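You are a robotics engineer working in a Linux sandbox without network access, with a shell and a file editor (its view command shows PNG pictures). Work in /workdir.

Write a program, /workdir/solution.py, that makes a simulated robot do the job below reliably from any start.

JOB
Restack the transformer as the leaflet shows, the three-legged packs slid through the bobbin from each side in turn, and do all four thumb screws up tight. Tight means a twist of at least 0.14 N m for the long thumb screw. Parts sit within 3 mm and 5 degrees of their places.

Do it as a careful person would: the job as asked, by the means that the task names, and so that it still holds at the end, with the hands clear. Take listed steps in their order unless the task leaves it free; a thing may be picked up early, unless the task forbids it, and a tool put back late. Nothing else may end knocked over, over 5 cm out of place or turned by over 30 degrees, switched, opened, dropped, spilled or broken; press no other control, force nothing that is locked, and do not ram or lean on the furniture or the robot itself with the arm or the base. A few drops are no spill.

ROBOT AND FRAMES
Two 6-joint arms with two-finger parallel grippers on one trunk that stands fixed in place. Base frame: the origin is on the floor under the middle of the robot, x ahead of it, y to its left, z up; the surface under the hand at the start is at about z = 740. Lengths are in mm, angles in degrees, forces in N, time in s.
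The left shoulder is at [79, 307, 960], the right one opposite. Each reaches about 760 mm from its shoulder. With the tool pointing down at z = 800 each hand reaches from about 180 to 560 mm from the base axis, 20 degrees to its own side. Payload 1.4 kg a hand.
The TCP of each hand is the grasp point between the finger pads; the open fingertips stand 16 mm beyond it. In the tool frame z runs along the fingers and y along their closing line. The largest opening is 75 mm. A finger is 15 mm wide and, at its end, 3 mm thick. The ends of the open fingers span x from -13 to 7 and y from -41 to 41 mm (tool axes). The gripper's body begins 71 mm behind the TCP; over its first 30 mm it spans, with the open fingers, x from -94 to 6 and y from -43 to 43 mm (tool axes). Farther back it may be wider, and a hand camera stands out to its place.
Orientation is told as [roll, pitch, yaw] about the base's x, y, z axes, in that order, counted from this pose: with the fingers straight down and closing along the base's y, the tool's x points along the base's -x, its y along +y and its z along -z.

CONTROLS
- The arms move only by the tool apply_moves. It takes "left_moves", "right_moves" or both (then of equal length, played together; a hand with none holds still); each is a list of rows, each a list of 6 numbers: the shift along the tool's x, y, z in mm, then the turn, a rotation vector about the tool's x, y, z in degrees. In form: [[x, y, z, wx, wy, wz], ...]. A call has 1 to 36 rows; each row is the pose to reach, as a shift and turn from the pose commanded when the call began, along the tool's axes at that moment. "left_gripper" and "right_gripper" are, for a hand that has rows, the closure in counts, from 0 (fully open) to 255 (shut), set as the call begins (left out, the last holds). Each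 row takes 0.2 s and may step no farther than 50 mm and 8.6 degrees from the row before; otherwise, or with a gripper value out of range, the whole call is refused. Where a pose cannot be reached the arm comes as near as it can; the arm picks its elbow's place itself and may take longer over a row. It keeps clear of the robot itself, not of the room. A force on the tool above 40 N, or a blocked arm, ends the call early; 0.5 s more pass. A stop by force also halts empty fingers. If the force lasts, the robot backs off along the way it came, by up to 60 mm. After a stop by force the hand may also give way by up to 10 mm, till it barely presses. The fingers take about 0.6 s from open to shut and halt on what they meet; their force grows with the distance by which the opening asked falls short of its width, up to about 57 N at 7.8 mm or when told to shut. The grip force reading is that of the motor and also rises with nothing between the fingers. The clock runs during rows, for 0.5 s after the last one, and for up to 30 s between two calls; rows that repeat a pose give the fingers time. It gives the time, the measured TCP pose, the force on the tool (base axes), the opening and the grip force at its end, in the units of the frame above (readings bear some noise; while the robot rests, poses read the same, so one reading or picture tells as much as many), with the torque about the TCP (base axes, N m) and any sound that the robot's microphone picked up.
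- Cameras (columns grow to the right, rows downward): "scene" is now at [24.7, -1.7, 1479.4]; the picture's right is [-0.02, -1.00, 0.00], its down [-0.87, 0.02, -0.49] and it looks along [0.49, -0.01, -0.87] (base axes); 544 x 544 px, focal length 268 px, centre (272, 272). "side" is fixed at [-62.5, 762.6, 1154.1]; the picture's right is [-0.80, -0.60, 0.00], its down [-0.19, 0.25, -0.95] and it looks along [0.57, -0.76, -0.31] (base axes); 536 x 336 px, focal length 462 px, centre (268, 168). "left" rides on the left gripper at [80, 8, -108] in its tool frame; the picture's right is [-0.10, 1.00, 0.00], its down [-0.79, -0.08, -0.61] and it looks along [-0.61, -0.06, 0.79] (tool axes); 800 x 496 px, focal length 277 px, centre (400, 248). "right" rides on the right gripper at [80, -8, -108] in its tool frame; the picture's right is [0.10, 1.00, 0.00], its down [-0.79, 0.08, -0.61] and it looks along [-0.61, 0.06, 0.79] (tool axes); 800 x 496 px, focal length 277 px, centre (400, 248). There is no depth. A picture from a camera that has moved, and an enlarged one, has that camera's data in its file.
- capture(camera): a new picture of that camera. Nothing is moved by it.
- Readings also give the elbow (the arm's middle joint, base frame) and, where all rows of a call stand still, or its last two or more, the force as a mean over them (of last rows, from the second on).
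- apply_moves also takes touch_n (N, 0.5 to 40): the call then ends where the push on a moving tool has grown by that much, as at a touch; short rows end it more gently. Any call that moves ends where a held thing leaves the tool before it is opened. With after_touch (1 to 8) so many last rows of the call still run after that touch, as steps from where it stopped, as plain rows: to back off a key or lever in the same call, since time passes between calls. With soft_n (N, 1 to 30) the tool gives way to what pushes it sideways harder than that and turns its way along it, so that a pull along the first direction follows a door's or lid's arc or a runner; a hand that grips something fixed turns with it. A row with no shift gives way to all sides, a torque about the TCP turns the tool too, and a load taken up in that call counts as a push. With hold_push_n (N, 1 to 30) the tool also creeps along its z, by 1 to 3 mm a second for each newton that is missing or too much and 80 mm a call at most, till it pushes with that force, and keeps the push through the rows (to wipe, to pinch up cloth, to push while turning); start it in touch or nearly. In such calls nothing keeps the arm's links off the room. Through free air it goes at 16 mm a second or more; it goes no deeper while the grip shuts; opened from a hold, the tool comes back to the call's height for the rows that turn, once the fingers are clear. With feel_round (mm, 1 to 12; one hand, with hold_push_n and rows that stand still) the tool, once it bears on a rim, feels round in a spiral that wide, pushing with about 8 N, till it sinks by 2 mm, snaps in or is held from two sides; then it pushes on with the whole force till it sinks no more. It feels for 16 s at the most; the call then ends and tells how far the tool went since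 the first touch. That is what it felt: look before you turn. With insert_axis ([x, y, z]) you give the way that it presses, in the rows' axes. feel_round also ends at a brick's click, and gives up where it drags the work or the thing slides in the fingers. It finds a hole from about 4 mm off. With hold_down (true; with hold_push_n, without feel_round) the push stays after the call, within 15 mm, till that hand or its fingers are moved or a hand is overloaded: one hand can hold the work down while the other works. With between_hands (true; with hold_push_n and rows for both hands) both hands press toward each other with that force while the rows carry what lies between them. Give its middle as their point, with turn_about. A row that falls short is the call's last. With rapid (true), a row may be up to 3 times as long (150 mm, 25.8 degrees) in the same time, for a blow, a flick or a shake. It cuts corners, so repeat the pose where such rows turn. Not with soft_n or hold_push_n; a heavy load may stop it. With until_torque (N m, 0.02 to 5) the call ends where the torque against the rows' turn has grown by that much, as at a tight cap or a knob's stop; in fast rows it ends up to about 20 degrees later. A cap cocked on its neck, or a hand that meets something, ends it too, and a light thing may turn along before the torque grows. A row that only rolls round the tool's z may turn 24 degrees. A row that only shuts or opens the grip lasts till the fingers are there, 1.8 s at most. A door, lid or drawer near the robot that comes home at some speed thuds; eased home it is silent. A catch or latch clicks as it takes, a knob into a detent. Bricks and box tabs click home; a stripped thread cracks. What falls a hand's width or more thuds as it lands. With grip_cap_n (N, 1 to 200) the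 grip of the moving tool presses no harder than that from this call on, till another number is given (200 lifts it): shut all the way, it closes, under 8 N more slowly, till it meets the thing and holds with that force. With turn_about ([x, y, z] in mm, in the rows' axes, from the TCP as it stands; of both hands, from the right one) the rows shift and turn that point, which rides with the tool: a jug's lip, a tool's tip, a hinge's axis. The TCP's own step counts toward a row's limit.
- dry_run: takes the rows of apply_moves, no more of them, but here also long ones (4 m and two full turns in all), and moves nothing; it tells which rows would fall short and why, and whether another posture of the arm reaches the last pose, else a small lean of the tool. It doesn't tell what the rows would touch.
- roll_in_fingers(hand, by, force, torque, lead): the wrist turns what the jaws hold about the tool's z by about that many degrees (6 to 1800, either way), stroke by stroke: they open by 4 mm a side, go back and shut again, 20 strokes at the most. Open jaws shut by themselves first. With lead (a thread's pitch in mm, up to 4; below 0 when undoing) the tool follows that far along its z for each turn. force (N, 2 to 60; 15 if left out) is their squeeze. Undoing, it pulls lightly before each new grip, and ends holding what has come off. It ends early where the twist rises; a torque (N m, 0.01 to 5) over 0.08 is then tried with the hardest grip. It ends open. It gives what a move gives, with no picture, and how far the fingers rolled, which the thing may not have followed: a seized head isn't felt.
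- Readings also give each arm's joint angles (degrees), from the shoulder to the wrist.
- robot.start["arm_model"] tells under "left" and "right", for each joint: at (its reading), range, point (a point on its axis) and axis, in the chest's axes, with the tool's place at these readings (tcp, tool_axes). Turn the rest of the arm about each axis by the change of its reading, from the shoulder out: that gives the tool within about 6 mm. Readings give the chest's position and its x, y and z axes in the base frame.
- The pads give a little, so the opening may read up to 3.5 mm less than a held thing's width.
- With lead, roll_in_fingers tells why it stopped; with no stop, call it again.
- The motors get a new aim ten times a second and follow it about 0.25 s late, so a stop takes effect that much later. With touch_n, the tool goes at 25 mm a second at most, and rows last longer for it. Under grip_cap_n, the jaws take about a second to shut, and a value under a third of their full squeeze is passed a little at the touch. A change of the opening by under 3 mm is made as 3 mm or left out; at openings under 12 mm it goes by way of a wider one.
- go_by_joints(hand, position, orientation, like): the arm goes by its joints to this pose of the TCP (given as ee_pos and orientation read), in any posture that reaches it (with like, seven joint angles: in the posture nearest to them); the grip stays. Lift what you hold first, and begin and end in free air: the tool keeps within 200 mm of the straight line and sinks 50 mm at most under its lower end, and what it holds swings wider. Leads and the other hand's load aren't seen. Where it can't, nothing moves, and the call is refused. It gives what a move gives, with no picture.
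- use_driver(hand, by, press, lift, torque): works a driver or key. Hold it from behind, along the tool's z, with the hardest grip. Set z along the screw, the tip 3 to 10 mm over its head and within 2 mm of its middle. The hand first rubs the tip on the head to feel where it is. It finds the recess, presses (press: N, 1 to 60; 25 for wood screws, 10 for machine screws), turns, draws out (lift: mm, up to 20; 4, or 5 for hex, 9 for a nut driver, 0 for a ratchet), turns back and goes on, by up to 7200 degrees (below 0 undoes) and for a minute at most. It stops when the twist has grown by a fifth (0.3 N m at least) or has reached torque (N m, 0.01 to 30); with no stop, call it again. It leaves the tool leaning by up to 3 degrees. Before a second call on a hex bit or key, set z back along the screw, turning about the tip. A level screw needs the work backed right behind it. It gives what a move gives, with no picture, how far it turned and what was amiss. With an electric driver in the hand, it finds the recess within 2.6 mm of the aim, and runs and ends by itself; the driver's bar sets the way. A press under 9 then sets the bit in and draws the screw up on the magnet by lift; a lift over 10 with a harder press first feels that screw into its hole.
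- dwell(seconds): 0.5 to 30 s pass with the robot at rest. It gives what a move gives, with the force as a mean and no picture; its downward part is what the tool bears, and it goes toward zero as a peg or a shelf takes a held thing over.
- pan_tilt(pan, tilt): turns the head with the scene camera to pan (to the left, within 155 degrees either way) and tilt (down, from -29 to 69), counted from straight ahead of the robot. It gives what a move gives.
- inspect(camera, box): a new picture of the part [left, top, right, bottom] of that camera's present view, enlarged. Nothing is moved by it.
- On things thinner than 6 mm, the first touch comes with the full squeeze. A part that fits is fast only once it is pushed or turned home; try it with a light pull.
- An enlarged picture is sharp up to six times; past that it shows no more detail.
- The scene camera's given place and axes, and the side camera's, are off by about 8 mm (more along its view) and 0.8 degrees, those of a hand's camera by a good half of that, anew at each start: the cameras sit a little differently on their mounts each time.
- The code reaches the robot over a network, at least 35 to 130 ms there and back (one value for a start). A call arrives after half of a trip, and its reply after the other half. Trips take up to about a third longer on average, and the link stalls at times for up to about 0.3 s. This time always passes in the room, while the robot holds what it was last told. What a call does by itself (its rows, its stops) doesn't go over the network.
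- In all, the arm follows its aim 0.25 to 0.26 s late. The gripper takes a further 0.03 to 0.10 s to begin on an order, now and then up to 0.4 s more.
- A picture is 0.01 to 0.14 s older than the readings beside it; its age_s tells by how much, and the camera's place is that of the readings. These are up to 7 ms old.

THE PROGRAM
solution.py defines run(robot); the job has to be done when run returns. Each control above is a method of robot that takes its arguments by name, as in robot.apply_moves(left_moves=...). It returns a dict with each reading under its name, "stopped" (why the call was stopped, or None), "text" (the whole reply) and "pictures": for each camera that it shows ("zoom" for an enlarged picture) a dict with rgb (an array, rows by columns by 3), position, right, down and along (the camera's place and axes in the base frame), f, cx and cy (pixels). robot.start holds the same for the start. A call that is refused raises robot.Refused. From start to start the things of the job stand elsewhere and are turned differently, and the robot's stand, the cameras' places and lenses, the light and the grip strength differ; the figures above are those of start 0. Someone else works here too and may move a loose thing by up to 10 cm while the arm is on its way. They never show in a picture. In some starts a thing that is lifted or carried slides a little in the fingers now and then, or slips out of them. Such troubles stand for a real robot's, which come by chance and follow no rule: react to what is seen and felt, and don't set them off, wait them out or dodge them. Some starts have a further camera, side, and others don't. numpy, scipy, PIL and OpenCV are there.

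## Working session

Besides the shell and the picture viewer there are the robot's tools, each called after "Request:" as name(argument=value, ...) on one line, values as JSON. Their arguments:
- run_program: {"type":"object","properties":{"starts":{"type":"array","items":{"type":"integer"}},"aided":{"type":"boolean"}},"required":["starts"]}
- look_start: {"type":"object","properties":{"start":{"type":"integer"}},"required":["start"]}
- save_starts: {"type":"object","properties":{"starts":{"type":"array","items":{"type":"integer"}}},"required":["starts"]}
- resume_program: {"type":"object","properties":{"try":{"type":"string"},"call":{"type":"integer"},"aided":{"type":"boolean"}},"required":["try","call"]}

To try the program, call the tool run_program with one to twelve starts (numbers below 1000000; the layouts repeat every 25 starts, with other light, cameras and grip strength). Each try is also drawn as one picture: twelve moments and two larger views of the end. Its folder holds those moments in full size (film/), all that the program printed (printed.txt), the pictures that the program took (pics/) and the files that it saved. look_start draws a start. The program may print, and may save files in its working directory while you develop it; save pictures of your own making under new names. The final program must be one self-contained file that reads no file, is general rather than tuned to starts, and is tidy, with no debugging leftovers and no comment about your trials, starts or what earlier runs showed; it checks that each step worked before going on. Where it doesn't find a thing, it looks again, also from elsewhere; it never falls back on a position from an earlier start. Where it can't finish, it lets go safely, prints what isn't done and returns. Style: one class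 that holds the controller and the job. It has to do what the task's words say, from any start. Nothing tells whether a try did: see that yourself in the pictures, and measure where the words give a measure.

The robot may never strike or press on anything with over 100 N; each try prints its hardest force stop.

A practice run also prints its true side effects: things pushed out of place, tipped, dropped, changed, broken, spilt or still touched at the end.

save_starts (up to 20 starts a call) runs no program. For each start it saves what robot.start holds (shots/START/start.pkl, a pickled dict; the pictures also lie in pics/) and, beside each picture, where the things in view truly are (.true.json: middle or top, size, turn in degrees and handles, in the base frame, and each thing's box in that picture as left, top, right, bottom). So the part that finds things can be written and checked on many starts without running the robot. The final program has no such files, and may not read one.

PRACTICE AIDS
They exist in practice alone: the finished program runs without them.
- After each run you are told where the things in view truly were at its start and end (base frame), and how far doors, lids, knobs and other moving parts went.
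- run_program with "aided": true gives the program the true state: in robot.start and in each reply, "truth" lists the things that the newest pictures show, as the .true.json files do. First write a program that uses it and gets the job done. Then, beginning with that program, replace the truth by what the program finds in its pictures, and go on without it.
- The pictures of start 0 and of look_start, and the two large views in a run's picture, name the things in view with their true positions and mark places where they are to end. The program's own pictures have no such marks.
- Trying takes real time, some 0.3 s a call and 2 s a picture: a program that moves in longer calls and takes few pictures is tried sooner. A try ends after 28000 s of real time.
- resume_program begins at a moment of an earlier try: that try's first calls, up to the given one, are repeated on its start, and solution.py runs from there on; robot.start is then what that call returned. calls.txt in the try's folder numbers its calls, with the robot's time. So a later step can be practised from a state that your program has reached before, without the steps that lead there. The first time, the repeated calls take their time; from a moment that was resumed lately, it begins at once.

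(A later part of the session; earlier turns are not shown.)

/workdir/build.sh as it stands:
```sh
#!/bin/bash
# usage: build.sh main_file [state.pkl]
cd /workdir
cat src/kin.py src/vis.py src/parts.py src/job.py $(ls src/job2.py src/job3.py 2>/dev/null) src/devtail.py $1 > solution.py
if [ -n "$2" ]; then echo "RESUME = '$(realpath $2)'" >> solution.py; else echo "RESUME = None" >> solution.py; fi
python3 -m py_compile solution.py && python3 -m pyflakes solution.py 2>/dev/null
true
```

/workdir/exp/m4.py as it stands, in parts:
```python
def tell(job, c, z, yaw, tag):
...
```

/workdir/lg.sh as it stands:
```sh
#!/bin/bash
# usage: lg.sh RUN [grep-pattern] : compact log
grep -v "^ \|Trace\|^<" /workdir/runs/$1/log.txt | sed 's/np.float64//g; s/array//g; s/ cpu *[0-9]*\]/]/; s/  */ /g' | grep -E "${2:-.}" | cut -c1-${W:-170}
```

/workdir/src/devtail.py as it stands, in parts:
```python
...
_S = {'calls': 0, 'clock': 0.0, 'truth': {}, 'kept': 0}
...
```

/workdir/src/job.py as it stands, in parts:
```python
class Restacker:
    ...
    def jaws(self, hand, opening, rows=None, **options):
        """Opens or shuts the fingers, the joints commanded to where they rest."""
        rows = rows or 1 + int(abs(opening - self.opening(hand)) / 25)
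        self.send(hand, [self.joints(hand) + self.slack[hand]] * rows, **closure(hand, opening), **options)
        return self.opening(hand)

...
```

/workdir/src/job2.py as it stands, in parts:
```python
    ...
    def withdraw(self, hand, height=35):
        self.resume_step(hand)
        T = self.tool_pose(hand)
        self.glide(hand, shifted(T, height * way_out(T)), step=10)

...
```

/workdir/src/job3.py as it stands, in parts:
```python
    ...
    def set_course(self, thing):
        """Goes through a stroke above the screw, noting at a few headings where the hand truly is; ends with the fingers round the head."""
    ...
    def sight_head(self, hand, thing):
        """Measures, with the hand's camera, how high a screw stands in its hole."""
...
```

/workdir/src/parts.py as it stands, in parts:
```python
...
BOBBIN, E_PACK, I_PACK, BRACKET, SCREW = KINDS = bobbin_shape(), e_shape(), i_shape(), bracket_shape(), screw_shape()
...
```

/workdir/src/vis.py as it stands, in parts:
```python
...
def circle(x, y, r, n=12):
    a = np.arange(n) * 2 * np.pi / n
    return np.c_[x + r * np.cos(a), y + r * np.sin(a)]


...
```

```bash
cd /workdir && W=230 ./lg.sh 028_start0 | head -70; cat runs/028_start0/printed.txt | tail -20
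```

```text
[ 2 c 916 t1275] COURSE left -42 25.0 -90.0 [ 27.5 -22. ]
[ 9 c 919 t1280] work left 0.44 373 [ 4.14 6.07 -1.32 0.57 -0.98 0.64]
[ 9 c 919 t1280] again 0.46 420 [-0. -0.04 -0.09 -0.06 0. 0.01]
[ 14 c 921 t1282] work left 0.5 412 [-1.27 -2.51 1.05 -0.07 -0.24 -0.2 ]
[ 14 c 921 t1282] again 0.46 502 [ 0.02 0.06 0.06 0.09 0. -0.05]
[ 14 c 921 t1282] head 0.51 53 [ 27.54 -22.03 55.26] ['long 28 -22 28 y-49 t0']
[ 20 c 923 t1286] work left 0.49 435 [-0.94 -1.21 1.51 -0.57 0.48 0.38]
[ 20 c 923 t1286] again 0.47 492 [-0. 0.01 0.01 -0. -0.01 0.06]
[ 20 c 923 t1286] head 0.55 77 [ 27.48 -22.17 55.06] ['long 28 -22 28 y-49 t0']
[ 25 c 925 t1290] work left 0.47 418 [-1.79 -2.1 -1.21 -0.49 0.69 -0.71]
[ 26 c 925 t1290] again 0.43 502 [ 0.18 0.1 -0.19 0.04 -0.08 -0.01]
[ 26 c 925 t1290] head 0.54 76 [ 27.59 -22.14 54.8 ] ['long 28 -22 28 y-49 t0']
[ 29 c 926 t1293] [[-1.87 -0.85 -0.61 -0.36 0.49 -0.14]
[ 56 c 927 t1297] fwd 7.5 tq [0.06, 0.02, 0.06] ax 0.10 F [-4.2 0.4 0.3] o 16.8 8.6 miss [ 0.2 0.7 -1.9 0.1 -0. 0.4] [(802.0, -163.0)] [([510.0, 30.0], -90.0)] None
[ 63 c 928 t1302] back tq [-0.03, 0.04, -0.02] ax -0.05 F [-2.1 3.1 0.8] o 32.0 0.1 miss [ 0.5 -0.7 0.3 -0.2 -0.1 -0. ] [(802.0, -163.0)] [([510.0, 30.0], -90.0)] None
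[ 81 c 929 t1306] fwd 7.5 tq [0.05, -0.01, 0.02] ax 0.01 F [ 1.2 -1. -0.5] o 17.2 7.5 miss [-0.4 2.1 -1.1 0.3 0.4 0.1] [(801.0, 125.0)] [([510.0, 30.0], -90.0)] None
[ 86 c 930 t1310] back tq [-0.02, 0.01, -0.01] ax -0.04 F [-2.2 3. 0.3] o 32.0 0.0 miss [ 0.4 -0.9 0.8 -0.3 -0.1 -0.2] [(801.0, 125.0)] [([510.0, 30.0], -90.0)] None
[ 102 c 931 t1315] fwd 7.5 tq [0.03, -0.01, 0.08] ax 0.13 F [-4.4 -0.6 0.8] o 17.2 6.9 miss [-0.9 1.9 -1.4 0.3 0.6 0.4] [(801.0, 112.0)] [([510.0, 30.0], -90.0)] None
[ 109 c 932 t1319] back tq [0.0, -0.01, -0.02] ax -0.06 F [-3.7 2.9 0.5] o 32.0 0.1 miss [-0.9 0.4 -0.2 -0.2 -0.1 -0.2] [(801.0, 112.0)] [([510.0, 30.0], -90.0)] None
[ 123 c 933 t1322] fwd 11 tq [-0.01, 0.01, 0.09] ax 0.13 F [-4. 1.2 1. ] o 16.8 8.0 miss [-0.6 2.2 -1.9 0.5 0.4 0.9] [(801.0, 108.0)] [([510.0, 30.0], -90.0)] None
[ 127 c 934 t1325] back tq [0.01, -0.03, -0.05] ax -0.09 F [-3.3 2.8 -0.1] o 32.0 0.0 miss [ 0.7 -1.4 -0.3 -0.3 -0.2 -0. ] [(801.0, 108.0)] [([510.0, 30.0], -90.0)] None
[ 140 c 935 t1329] fwd 11 tq [0.01, -0.02, 0.04] ax 0.10 F [-4.4 2.1 0.1] o 17.2 6.9 miss [-0.9 4.6 -1.8 1. 0.4 0.6] [(801.0, 108.0)] [([510.0, 30.0], -90.0)] None
[ 145 c 936 t1332] back tq [-0.02, 0.0, 0.0] ax -0.03 F [-3.6 2.5 -0.3] o 32.0 0.0 miss [ 0.2 -0.3 -0.6 -0.2 -0.2 0.1] [(801.0, 108.0)] [([510.0, 30.0], -90.0)] None
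[ 147 c 937 t1332] work left 0.46 482 [ 0.4 1.05 0.12 -0.1 0.17 0.2 ]
[ 147 c 937 t1332] head 0.66 73 [ 27.58 -22.13 54.47] ['long 28 -22 27 y108 t0']
[ 147 c 937 t1332] CHECKPOINT seated
[ 149 c 938 t1334] free tq [0.05, 0.02, 0.02] ax 0.05 F [ 3.1 -2.3 0. ] o 32.0 0.1 miss [-0.7 0.8 -3. 0.1 0.4 0.3] [(801.0, 108.0)] [([510.0, 30.0], -90.0)] None
[ 150 c 939 t1335] free tq [0.03, 0.01, 0.03] ax 0.06 F [ 3.5 -2.4 -0.3] o 32.0 0.0 miss [ 0.5 0.2 -2.8 -0. 0.4 0.1] [(801.0, 108.0)] [([510.0, 30.0], -90.0)] None
[ 159 c 942 t1339] grip14 tq [-0.01, -0.05, 0.07] ax 0.10 F [ 3.8 -3. -0.1] o 16.8 16.7 miss [ 1.3 0.7 -0.4 -0.1 -0.3 0.4] [(801.0, 107.0)] [([510.0, 30.0], -90.0)] None
[ 164 c 943 t1340] grip14 tq [0.04, 0.0, 0.1] ax 0.12 F [ 2.9 -2.6 0.4] o 16.8 16.3 miss [ 1. 0.7 -0.4 -0.3 -0.1 0.2] [(801.0, 107.0)] [([510.0, 30.0], -90.0)] None
[ 170 c 944 t1341] grip14 tq [0.0, -0.04, 0.04] ax 0.04 F [-1.1 0.5 -2.4] o 16.8 15.3 miss [ 0.5 0.6 -0.5 -0.3 -0. -0.1] [(801.0, 106.0)] [([510.0, 30.0], -90.0)] None
[ 175 c 945 t1342] grip14 tq [0.06, 0.04, 0.04] ax 0.07 F [ 2.1 -4. -0.5] o 16.8 15.4 miss [ 0.5 0.6 -0.6 -0.3 0. -0. ] [(801.0, 106.0)] [([510.0, 30.0], -90.0)] None
[ 179 c 946 t1343] grip14 tq [0.0, 0.03, 0.06] ax 0.08 F [ 1.8 -1.9 -0.4] o 16.8 14.8 miss [ 0.3 0.5 -0.7 -0.4 -0. 0.1] [(801.0, 106.0)] [([510.0, 30.0], -90.0)] None
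[ 188 c 949 t1347] grip12 tq [0.0, 0.02, 0.14] ax 0.16 F [ 1.4 -2.7 -0.7] o 16.4 28.0 miss [-0.2 0.3 -1.3 -0.2 -0.1 0.2] [(801.0, 105.0)] [([510.0, 30.0], -90.0)] None
[ 193 c 950 t1348] grip12 tq [-0.09, -0.07, 0.07] ax 0.07 F [-1.8 0.6 -1.9] o 16.4 27.8 miss [-0.1 0. -1.4 -0.3 0. 0.5] [(801.0, 103.0)] [([510.0, 30.0], -90.0)] None
[ 198 c 951 t1349] grip12 tq [0.04, 0.05, 0.13] ax 0.15 F [ 2.9 -2.3 -0.1] o 16.4 28.0 miss [ 0.1 0.5 -1.1 -0.2 -0.1 0.5] [(801.0, 101.0)] [([510.0, 30.0], -90.0)] None
[ 203 c 952 t1350] grip12 tq [0.16, 0.07, 0.12] ax 0.14 F [ 2.2 -3.1 0.9] o 16.4 27.7 miss [-0.1 0.4 -1.2 -0.3 0.1 0.3] [(801.0, 98.0)] [([510.0, 30.0], -90.0)] None
[ 208 c 953 t1351] grip12 tq [0.03, 0.06, 0.13] ax 0.14 F [ 3.1 -2.3 -0.9] o 16.4 27.6 miss [-0.3 -0.1 -1. -0.4 0.2 0.1] [(801.0, 95.0)] [([510.0, 30.0], -90.0)] None
[ 218 c 956 t1355] grip0 tq [0.0, 0.14, 0.15] ax 0.16 F [ 3.6 -2.6 -0.5] o 16.0 56.7 miss [-0.3 0.2 -0.5 -0.3 0. 0.5] [(801.0, 93.0)] [([510.0, 30.0], -90.0)] None
[ 223 c 957 t1356] grip0 tq [0.07, 0.1, 0.2] ax 0.21 F [ 2.8 -2.7 -0.1] o 16.0 57.2 miss [-0. 0.4 -0.5 -0.3 0. 0.7] [(801.0, 90.0)] [([510.0, 30.0], -90.0)] None
[ 227 c 958 t1357] grip0 tq [0.05, 0.07, 0.15] ax 0.16 F [ 3.2 -1.8 0.4] o 16.0 57.2 miss [-0. -0.2 -0.6 -0.3 0.1 0.3] [(801.0, 87.0)] [([510.0, 30.0], -90.0)] None
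[ 231 c 959 t1358] grip0 tq [0.0, 0.06, 0.19] ax 0.21 F [ 3.6 -3.8 0.3] o 16.0 57.3 miss [ 0. -0.3 -0.5 -0.3 0.2 0.5] [(801.0, 84.0)] [([510.0, 30.0], -90.0)] None
[ 235 c 960 t1359] grip0 tq [0.08, 0.0, 0.21] ax 0.22 F [ 3.3 -3.2 -0.4] o 16.0 57.0 miss [ 0.1 -0.2 -0.5 -0.3 0.2 0.5] [(801.0, 81.0)] [([510.0, 30.0], -90.0)] None
[ 239 c 961 t1360] grip0 tq [0.16, 0.05, 0.17] ax 0.18 F [ 3.8 -3.3 -0.5] o 16.0 57.4 miss [ 0.1 -0.2 -0.7 -0.3 0.3 0.5] [(801.0, 78.0)] [([510.0, 30.0], -90.0)] None
[ 245 c 962 t1362] grip0 tq [0.13, -0.16, 0.22] ax 0.23 F [ 0.2 -2. -2.6] o 16.0 57.7 miss [ 0.2 -0.3 -0.9 -0.3 0.4 0.5] [(801.0, 76.0)] [([510.0, 30.0], -90.0)] None
[ 250 c 963 t1363] grip0 tq [0.06, -0.06, 0.22] ax 0.24 F [-1. -1.6 0.2] o 16.0 56.8 miss [-0.1 -0.2 -1.4 -0.4 0.4 0.3] [(801.0, 73.0)] [([510.0, 30.0], -90.0)] None
[ 254 c 965 t1364] work left 0.48 393 [-0.7 -0.89 -0.59 0.13 0.24 -0.08]
[ 255 c 965 t1364] again 0.45 514 [ 0.07 -0.06 -0.1 -0. -0.05 0.01]
[ 255 c 965 t1364] head 0.59 68 [ 27.46 -22.15 54.6 ] ['long 28 -22 27 y72 t0']
left_ee_pos: [532.9, 4.1, 842.0]
left_orientation: [0.1, -41.7, 20.6]
left_wrist_force: [3.5, -2.4, -0.3]
left_torque: [0.03, 0.01, 0.03]
left_opening: 32.0
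left_grip_force: 0.0
left_joint angles: [39.0, 55.2, 0.0, 59.6, 41.1, 125.1, 51.9]
left_elbow: [244.1, 151.0, 1111.0]
right_ee_pos: [252.3, -519.3, 1000.5]
right_orientation: [1.1, -1.2, -21.4]
right_wrist_force: [0.4, 0.4, 0.3]
right_torque: [-0.05, 0.02, -0.03]
right_opening: 26.1
right_grip_force: 0.1
right_joint angles: [-46.0, 12.6, 0.0, 85.7, 81.1, 88.5, -24.6]
right_elbow: [114.0, -356.1, 1217.9]
left joints allow a turn about the tool's z of: [170.0, -60.0]
chest position: [-0.1, -0.0, 960.0]
chest axes: [[1.0, 0.0, 0.0], [0.0, 1.0, 0.0], [0.0, 0.0, 1.0]]
head pan, tilt: [0.1, 57.9]
```

```bash
cd /workdir && cat > exp/m5.py <<'EOF'
exec(open('/workdir/exp/m4.py').read().split('def main')[0])
def main(job):
    thing = [t for t in job.things if t['kind'] is SCREW and t['placed']][1]
    job.withdraw('left')
    c = job.set_course(thing)
    hand, start, end, z = c['hand'], c['yaws'][-1], c['yaws'][0], thing['T'][2, 3]
    print([t for t in _S['last_truth'] if 'long' in t['name']][0])
    yaw = start
    for k in range(9):
        job.circle(c, z, yaw, yaw - 12)
        yaw -= 12
        tell(job, c, z, yaw, 'free')
    job.circle(c, z, yaw, start)
    for rep in range(2):
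        yaw = start
        job.jaws(hand, 0, 4)
        for k in range(9):
            job.circle(c, z, yaw, yaw - 12)
            yaw -= 12
            tell(job, c, z, yaw, 'grip')
        job.jaws(hand, 32, 3)
        tell(job, c, z, yaw, 'open')
        job.circle(c, z, yaw, start)
    job.sight_head(hand, thing)
    job.withdraw(hand)
BUDGET, TROUBLES = 1500, 2
EOF
./build.sh exp/m5.py runs/028_start0/state_0937_seated.pkl
```

```text
(no output)
```

Request:
resume_program(try="028_start0", call=937, aided=true)

```text
start 0: the program ran to its end; ended at 1410 s after 47 calls; force stops 0; side effects: none; picture: runs/029_start0/film.png
truly, at the start (base frame, mm): wound bobbin middle [403.0, 68.0, 779.0], turned -15.0 degrees; straight core pack middle [415.0, 285.0, 763.0], turned -90.0 degrees; three-legged core pack middle [415.0, -135.0, 763.0], turned -90.0 degrees; straight core pack middle [415.0, -225.0, 763.0], turned -90.0 degrees; three-legged core pack middle [415.0, 195.0, 763.0], turned 90.0 degrees; straight core pack middle [520.0, 285.0, 763.0], turned -90.0 degrees; three-legged core pack middle [520.0, -135.0, 763.0], turned -90.0 degrees; straight core pack middle [520.0, -225.0, 763.0], turned -90.0 degrees; three-legged core pack middle [520.0, 195.0, 763.0], turned 90.0 degrees; clamp bracket middle [506.0, -349.0, 759.0], turned -158.0 degrees; clamp bracket middle [526.0, 440.0, 754.0], turned 172.0 degrees; long thumb screw middle [669.0, -81.0, 753.0], turned 0.0 degrees; long thumb screw middle [645.0, -159.0, 758.0], turned -40.0 degrees; long thumb screw middle [659.0, -13.0, 754.0], turned -26.0 degrees; long thumb screw middle [588.0, -223.0, 758.0], turned -163.0 degrees; transformer parts board middle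 [500.0, 30.0, 766.0], turned -90.0 degrees
truly, at the end (base frame, mm): wound bobbin middle [510.0, 30.0, 791.0], turned 90.0 degrees; straight core pack middle [510.0, 52.0, 778.0], turned -90.0 degrees; three-legged core pack middle [510.0, 24.0, 778.0], turned -90.0 degrees; straight core pack middle [510.0, 8.0, 786.0], turned -90.0 degrees; three-legged core pack middle [510.0, 36.0, 786.0], turned 90.0 degrees; straight core pack middle [510.0, 52.0, 794.0], turned -90.0 degrees; three-legged core pack middle [510.0, 25.0, 794.0], turned -90.0 degrees; straight core pack middle [510.0, 7.0, 802.0], turned -90.0 degrees; three-legged core pack middle [510.0, 36.0, 802.0], turned 90.0 degrees; clamp bracket middle [510.0, 6.0, 813.0], turned -90.0 degrees; clamp bracket middle [510.0, 55.0, 813.0], turned 90.0 degrees; long thumb screw middle [483.0, 52.0, 806.0], turned 59.0 degrees; long thumb screw middle [483.0, 8.0, 806.0], turned -80.0 degrees; long thumb screw middle [538.0, 8.0, 801.0], turned 24.0 degrees; long thumb screw middle [538.0, 52.0, 806.0], turned 148.0 degrees; transformer foot middle [510.0, 30.0, 763.0], turned -90.0 degrees
{'name': 'long thumb screw', 'centre': [483.0, 52.0, 806.0], 'size': [18.0, 18.0, 66.0], 'yaw': 59.0, 'tilt': 0, 'foot_top_z': [772.0, 839.0]}
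```

```bash
cd /workdir && W=230 ./lg.sh 029_start0 | head -70
```

```text
[ 131 c 938 t1333] COURSE left -42 30.0 -90.0 [ 27.5 -22. ]
[ 139 c 941 t1339] work left 0.48 440 [ 2.11 1.63 0.36 0.36 -0.41 0.3 ]
[ 139 c 941 t1339] again 0.48 493 [-0. 0. -0. -0.02 0.02 -0.02]
[ 144 c 943 t1341] work left 0.49 459 [-0.32 -1.04 0.38 -0.1 -0.08 -0.2 ]
[ 144 c 943 t1341] head 0.57 49 [ 27.52 -22.04 54.45] ['long 28 -22 27 y108 t0']
[ 149 c 945 t1345] work left 0.48 466 [-0.56 -0.84 1.76 -0.39 0.41 0.42]
[ 150 c 945 t1345] again 0.45 503 [-0.06 -0.01 0. 0.02 0.08 0.07]
[ 150 c 945 t1345] head 0.57 77 [ 27.5 -22.11 54.54] ['long 28 -22 27 y108 t0']
[ 156 c 947 t1349] work left 0.49 430 [-1.75 -0.97 -1.77 -0.61 0.76 -0.55]
[ 156 c 947 t1349] again 0.47 513 [ 0.17 0.13 -0.21 0.07 -0.08 0.02]
[ 156 c 947 t1349] head 0.62 73 [ 27.61 -22.01 54.51] ['long 28 -22 27 y108 t0']
[ 160 c 949 t1353] free tq [0.02, 0.0, 0.03] ax 0.05 F [ 1.7 -2.4 -0.3] o 32.0 0.1 miss [-0.9 1.8 -1.7 0.2 0.1 0.2] [(801.0, 108.0)] [([510.0, 30.0], -90.0)] None
[ 161 c 950 t1355] free tq [0.02, 0.02, 0.03] ax 0.05 F [ 3.2 -2.3 -0.9] o 32.0 0.1 miss [-0.1 1.3 -1.7 0.1 0. 0. ] [(801.0, 108.0)] [([510.0, 30.0], -90.0)] None
[ 162 c 951 t1356] free tq [0.04, 0.02, -0.02] ax -0.01 F [ 3.3 -2.1 0.1] o 32.0 0.2 miss [-1.4 1.6 -1.2 0. 0.2 0.1] [(801.0, 108.0)] [([510.0, 30.0], -90.0)] None
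[ 164 c 952 t1358] free tq [0.0, 0.0, 0.01] ax 0.03 F [ 2.4 -2.4 -1.3] o 32.0 0.1 miss [-1.2 0.2 -1.4 0. 0.2 -0. ] [(801.0, 108.0)] [([510.0, 30.0], -90.0)] None
[ 165 c 953 t1359] free tq [0.02, 0.04, 0.07] ax 0.07 F [ 1.8 -1.7 -0.1] o 32.0 0.1 miss [-0.7 0.8 -1.9 -0. 0.3 -0. ] [(801.0, 108.0)] [([510.0, 30.0], -90.0)] None
[ 166 c 954 t1360] free tq [0.0, -0.07, 0.05] ax 0.06 F [-3.3 1.5 -0.3] o 32.0 0.1 miss [-0.2 -0.1 0. -0.2 -0.1 0.2] [(801.0, 108.0)] [([510.0, 30.0], -90.0)] None
[ 168 c 955 t1362] free tq [0.03, -0.03, 0.0] ax 0.00 F [-1.9 2.1 0.3] o 32.0 0.1 miss [ 0.8 -0.2 0.2 -0.3 -0.3 0.1] [(801.0, 108.0)] [([510.0, 30.0], -90.0)] None
[ 169 c 956 t1363] free tq [-0.01, -0.03, 0.02] ax 0.05 F [-3.4 0.2 -0.2] o 32.0 0.1 miss [ 0.4 0.7 0.6 -0.2 -0.4 0.3] [(801.0, 108.0)] [([510.0, 30.0], -90.0)] None
[ 171 c 957 t1364] free tq [-0.03, -0.03, 0.04] ax 0.06 F [-2.8 1.3 -0.7] o 32.0 0.1 miss [ 1.1 0.4 0.7 0. -0.4 0.2] [(801.0, 108.0)] [([510.0, 30.0], -90.0)] None
[ 187 c 960 t1371] grip tq [0.03, -0.13, 0.14] ax 0.12 F [-1.2 1.7 0.3] o 16.0 57.0 miss [ 0.6 0.4 1. -0.4 -0.7 0.5] [(801.0, 96.0)] [([510.0, 30.0], -90.0)] None
[ 194 c 961 t1373] grip tq [-0.06, -0.04, 0.14] ax 0.16 F [-0.8 -2.3 1.6] o 16.0 56.6 miss [ 0.4 -0.2 1. -0.5 -0.6 0.4] [(801.0, 84.0)] [([510.0, 30.0], -90.0)] None
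[ 201 c 962 t1374] grip tq [0.03, -0.08, 0.27] ax 0.29 F [ 0.7 -2.1 1.1] o 16.4 56.8 miss [ 0.7 -0.5 1. -0.8 -0.2 1. ] [(801.0, 73.0)] [([510.0, 30.0], -90.0)] None
[ 209 c 963 t1376] grip tq [0.07, -0.13, 0.29] ax 0.30 F [-0.3 -1.6 -0.5] o 16.4 57.1 miss [ 0.5 -0.5 0.5 -1. -0.4 1.2] [(801.0, 61.0)] [([510.0, 30.0], -90.0)] None
[ 218 c 964 t1377] grip tq [0.09, 0.07, 0.33] ax 0.35 F [ 3.2 -4.3 -0.7] o 16.4 56.8 miss [ 0.2 -0.5 0.4 -1. 0.1 1.6] [(801.0, 50.0)] [([510.0, 30.0], -90.0)] None
[ 224 c 965 t1378] grip tq [-0.04, 0.03, 0.41] ax 0.43 F [-2.4 -0.5 0.2] o 16.4 56.5 miss [ 0.3 -0.5 -0.7 -1. 0.3 1.8] [(801.0, 39.0)] [([510.0, 30.0], -90.0)] None
[ 231 c 966 t1380] grip tq [-0.01, 0.0, 0.36] ax 0.39 F [-4.3 -1. -0.1] o 16.4 57.0 miss [-0.3 -0.3 -0.9 -0.6 0.6 1.5] [(801.0, 32.0)] [([510.0, 30.0], -90.0)] None
[ 239 c 967 t1381] grip tq [0.0, 0.01, 0.18] ax 0.19 F [-0.9 0.3 0.2] o 16.4 57.1 miss [-0.7 0.6 -1. 0.2 0.6 0.6] [(801.0, 31.0)] [([510.0, 30.0], -90.0)] None
[ 247 c 968 t1382] grip tq [0.03, -0.02, 0.31] ax 0.35 F [-4.4 -0.3 -0.4] o 16.0 57.5 miss [-1. 1.7 -1.1 0.2 0.9 1.4] [(801.0, 30.0)] [([510.0, 30.0], -90.0)] None
[ 251 c 969 t1384] open tq [-0.01, 0.0, -0.03] ax -0.04 F [ 1.63 -0.67 0.33] o 32.0 0.2 miss [-1.6 1.5 -1.2 0.2 0.7 0.8] [(801.0, 30.0)] [([510.0, 30.0], -90.0)] None
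[ 268 c 972 t1391] grip tq [-0.02, 0.03, 0.09] ax 0.12 F [ 2.7 -3.3 0.6] o 16.4 56.9 miss [ 1.2 0.2 0.6 -0.1 -0.4 0.8] [(801.0, 30.0)] [([510.0, 30.0], -90.0)] None
[ 275 c 973 t1392] grip tq [0.11, 0.05, 0.39] ax 0.40 F [-0.7 -1.4 0.9] o 16.4 57.3 miss [ 1.4 -0.3 0.5 -0.8 -0.6 1.5] [(801.0, 29.0)] [([510.0, 30.0], -90.0)] None
[ 281 c 974 t1393] grip tq [-0.03, 0.05, 0.2] ax 0.22 F [ 1.5 -2.7 0. ] o 16.4 56.2 miss [ 1. -0.3 0.1 -0.7 -0.4 1.1] [(801.0, 28.0)] [([510.0, 30.0], -90.0)] None
[ 287 c 975 t1395] grip tq [0.04, 0.01, 0.23] ax 0.25 F [ 3. -3.8 0.2] o 16.0 57.2 miss [ 0.7 -0.8 0. -0.9 -0.1 1.2] [(801.0, 28.0)] [([510.0, 30.0], -90.0)] None
[ 292 c 976 t1396] grip tq [0.06, 0.0, 0.36] ax 0.38 F [ 2.5 -3.9 1. ] o 16.4 57.3 miss [-0.1 -0.7 -0.8 -1.1 0.2 1.6] [(801.0, 26.0)] [([510.0, 30.0], -90.0)] None
[ 297 c 977 t1397] grip tq [0.01, 0.0, 0.15] ax 0.16 F [-1.3 -0.4 0. ] o 16.4 56.7 miss [-0.8 0.3 -1.3 -0.2 0.2 0.6] [(801.0, 26.0)] [([510.0, 30.0], -90.0)] None
[ 305 c 978 t1399] grip tq [0.0, -0.1, 0.38] ax 0.40 F [-3. 0.8 0.1] o 16.0 56.9 miss [-1.5 1.1 -1.2 -0.2 0.8 1.4] [(801.0, 25.0)] [([510.0, 30.0], -90.0)] None
[ 311 c 979 t1400] grip tq [-0.03, -0.01, 0.32] ax 0.35 F [-3.7 1.5 0.5] o 16.4 57.3 miss [-1.7 2. -1.4 0.2 0.9 1.7] [(801.0, 24.0)] [([510.0, 30.0], -90.0)] None
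[ 316 c 980 t1401] grip tq [0.02, -0.05, 0.09] ax 0.13 F [-4.3 2.2 0.1] o 16.4 57.0 miss [-1.2 2.3 -1.6 0.7 0.4 0.6] [(801.0, 24.0)] [([510.0, 30.0], -90.0)] None
[ 320 c 981 t1403] open tq [-0.01, 0.0, 0.03] ax 0.05 F [-1.61 0.58 -0.27] o 32.4 0.1 miss [-1. 2.5 -1.1 0.8 0.4 0.6] [(801.0, 24.0)] [([510.0, 30.0], -90.0)] None
[ 325 c 983 t1407] work left 0.48 541 [ 0.59 -0.09 0.04 -0.1 0.12 -0.05]
[ 326 c 983 t1407] head 0.67 71 [ 27.6 -22.13 54.43] ['long 28 -22 27 y24 t0']
```

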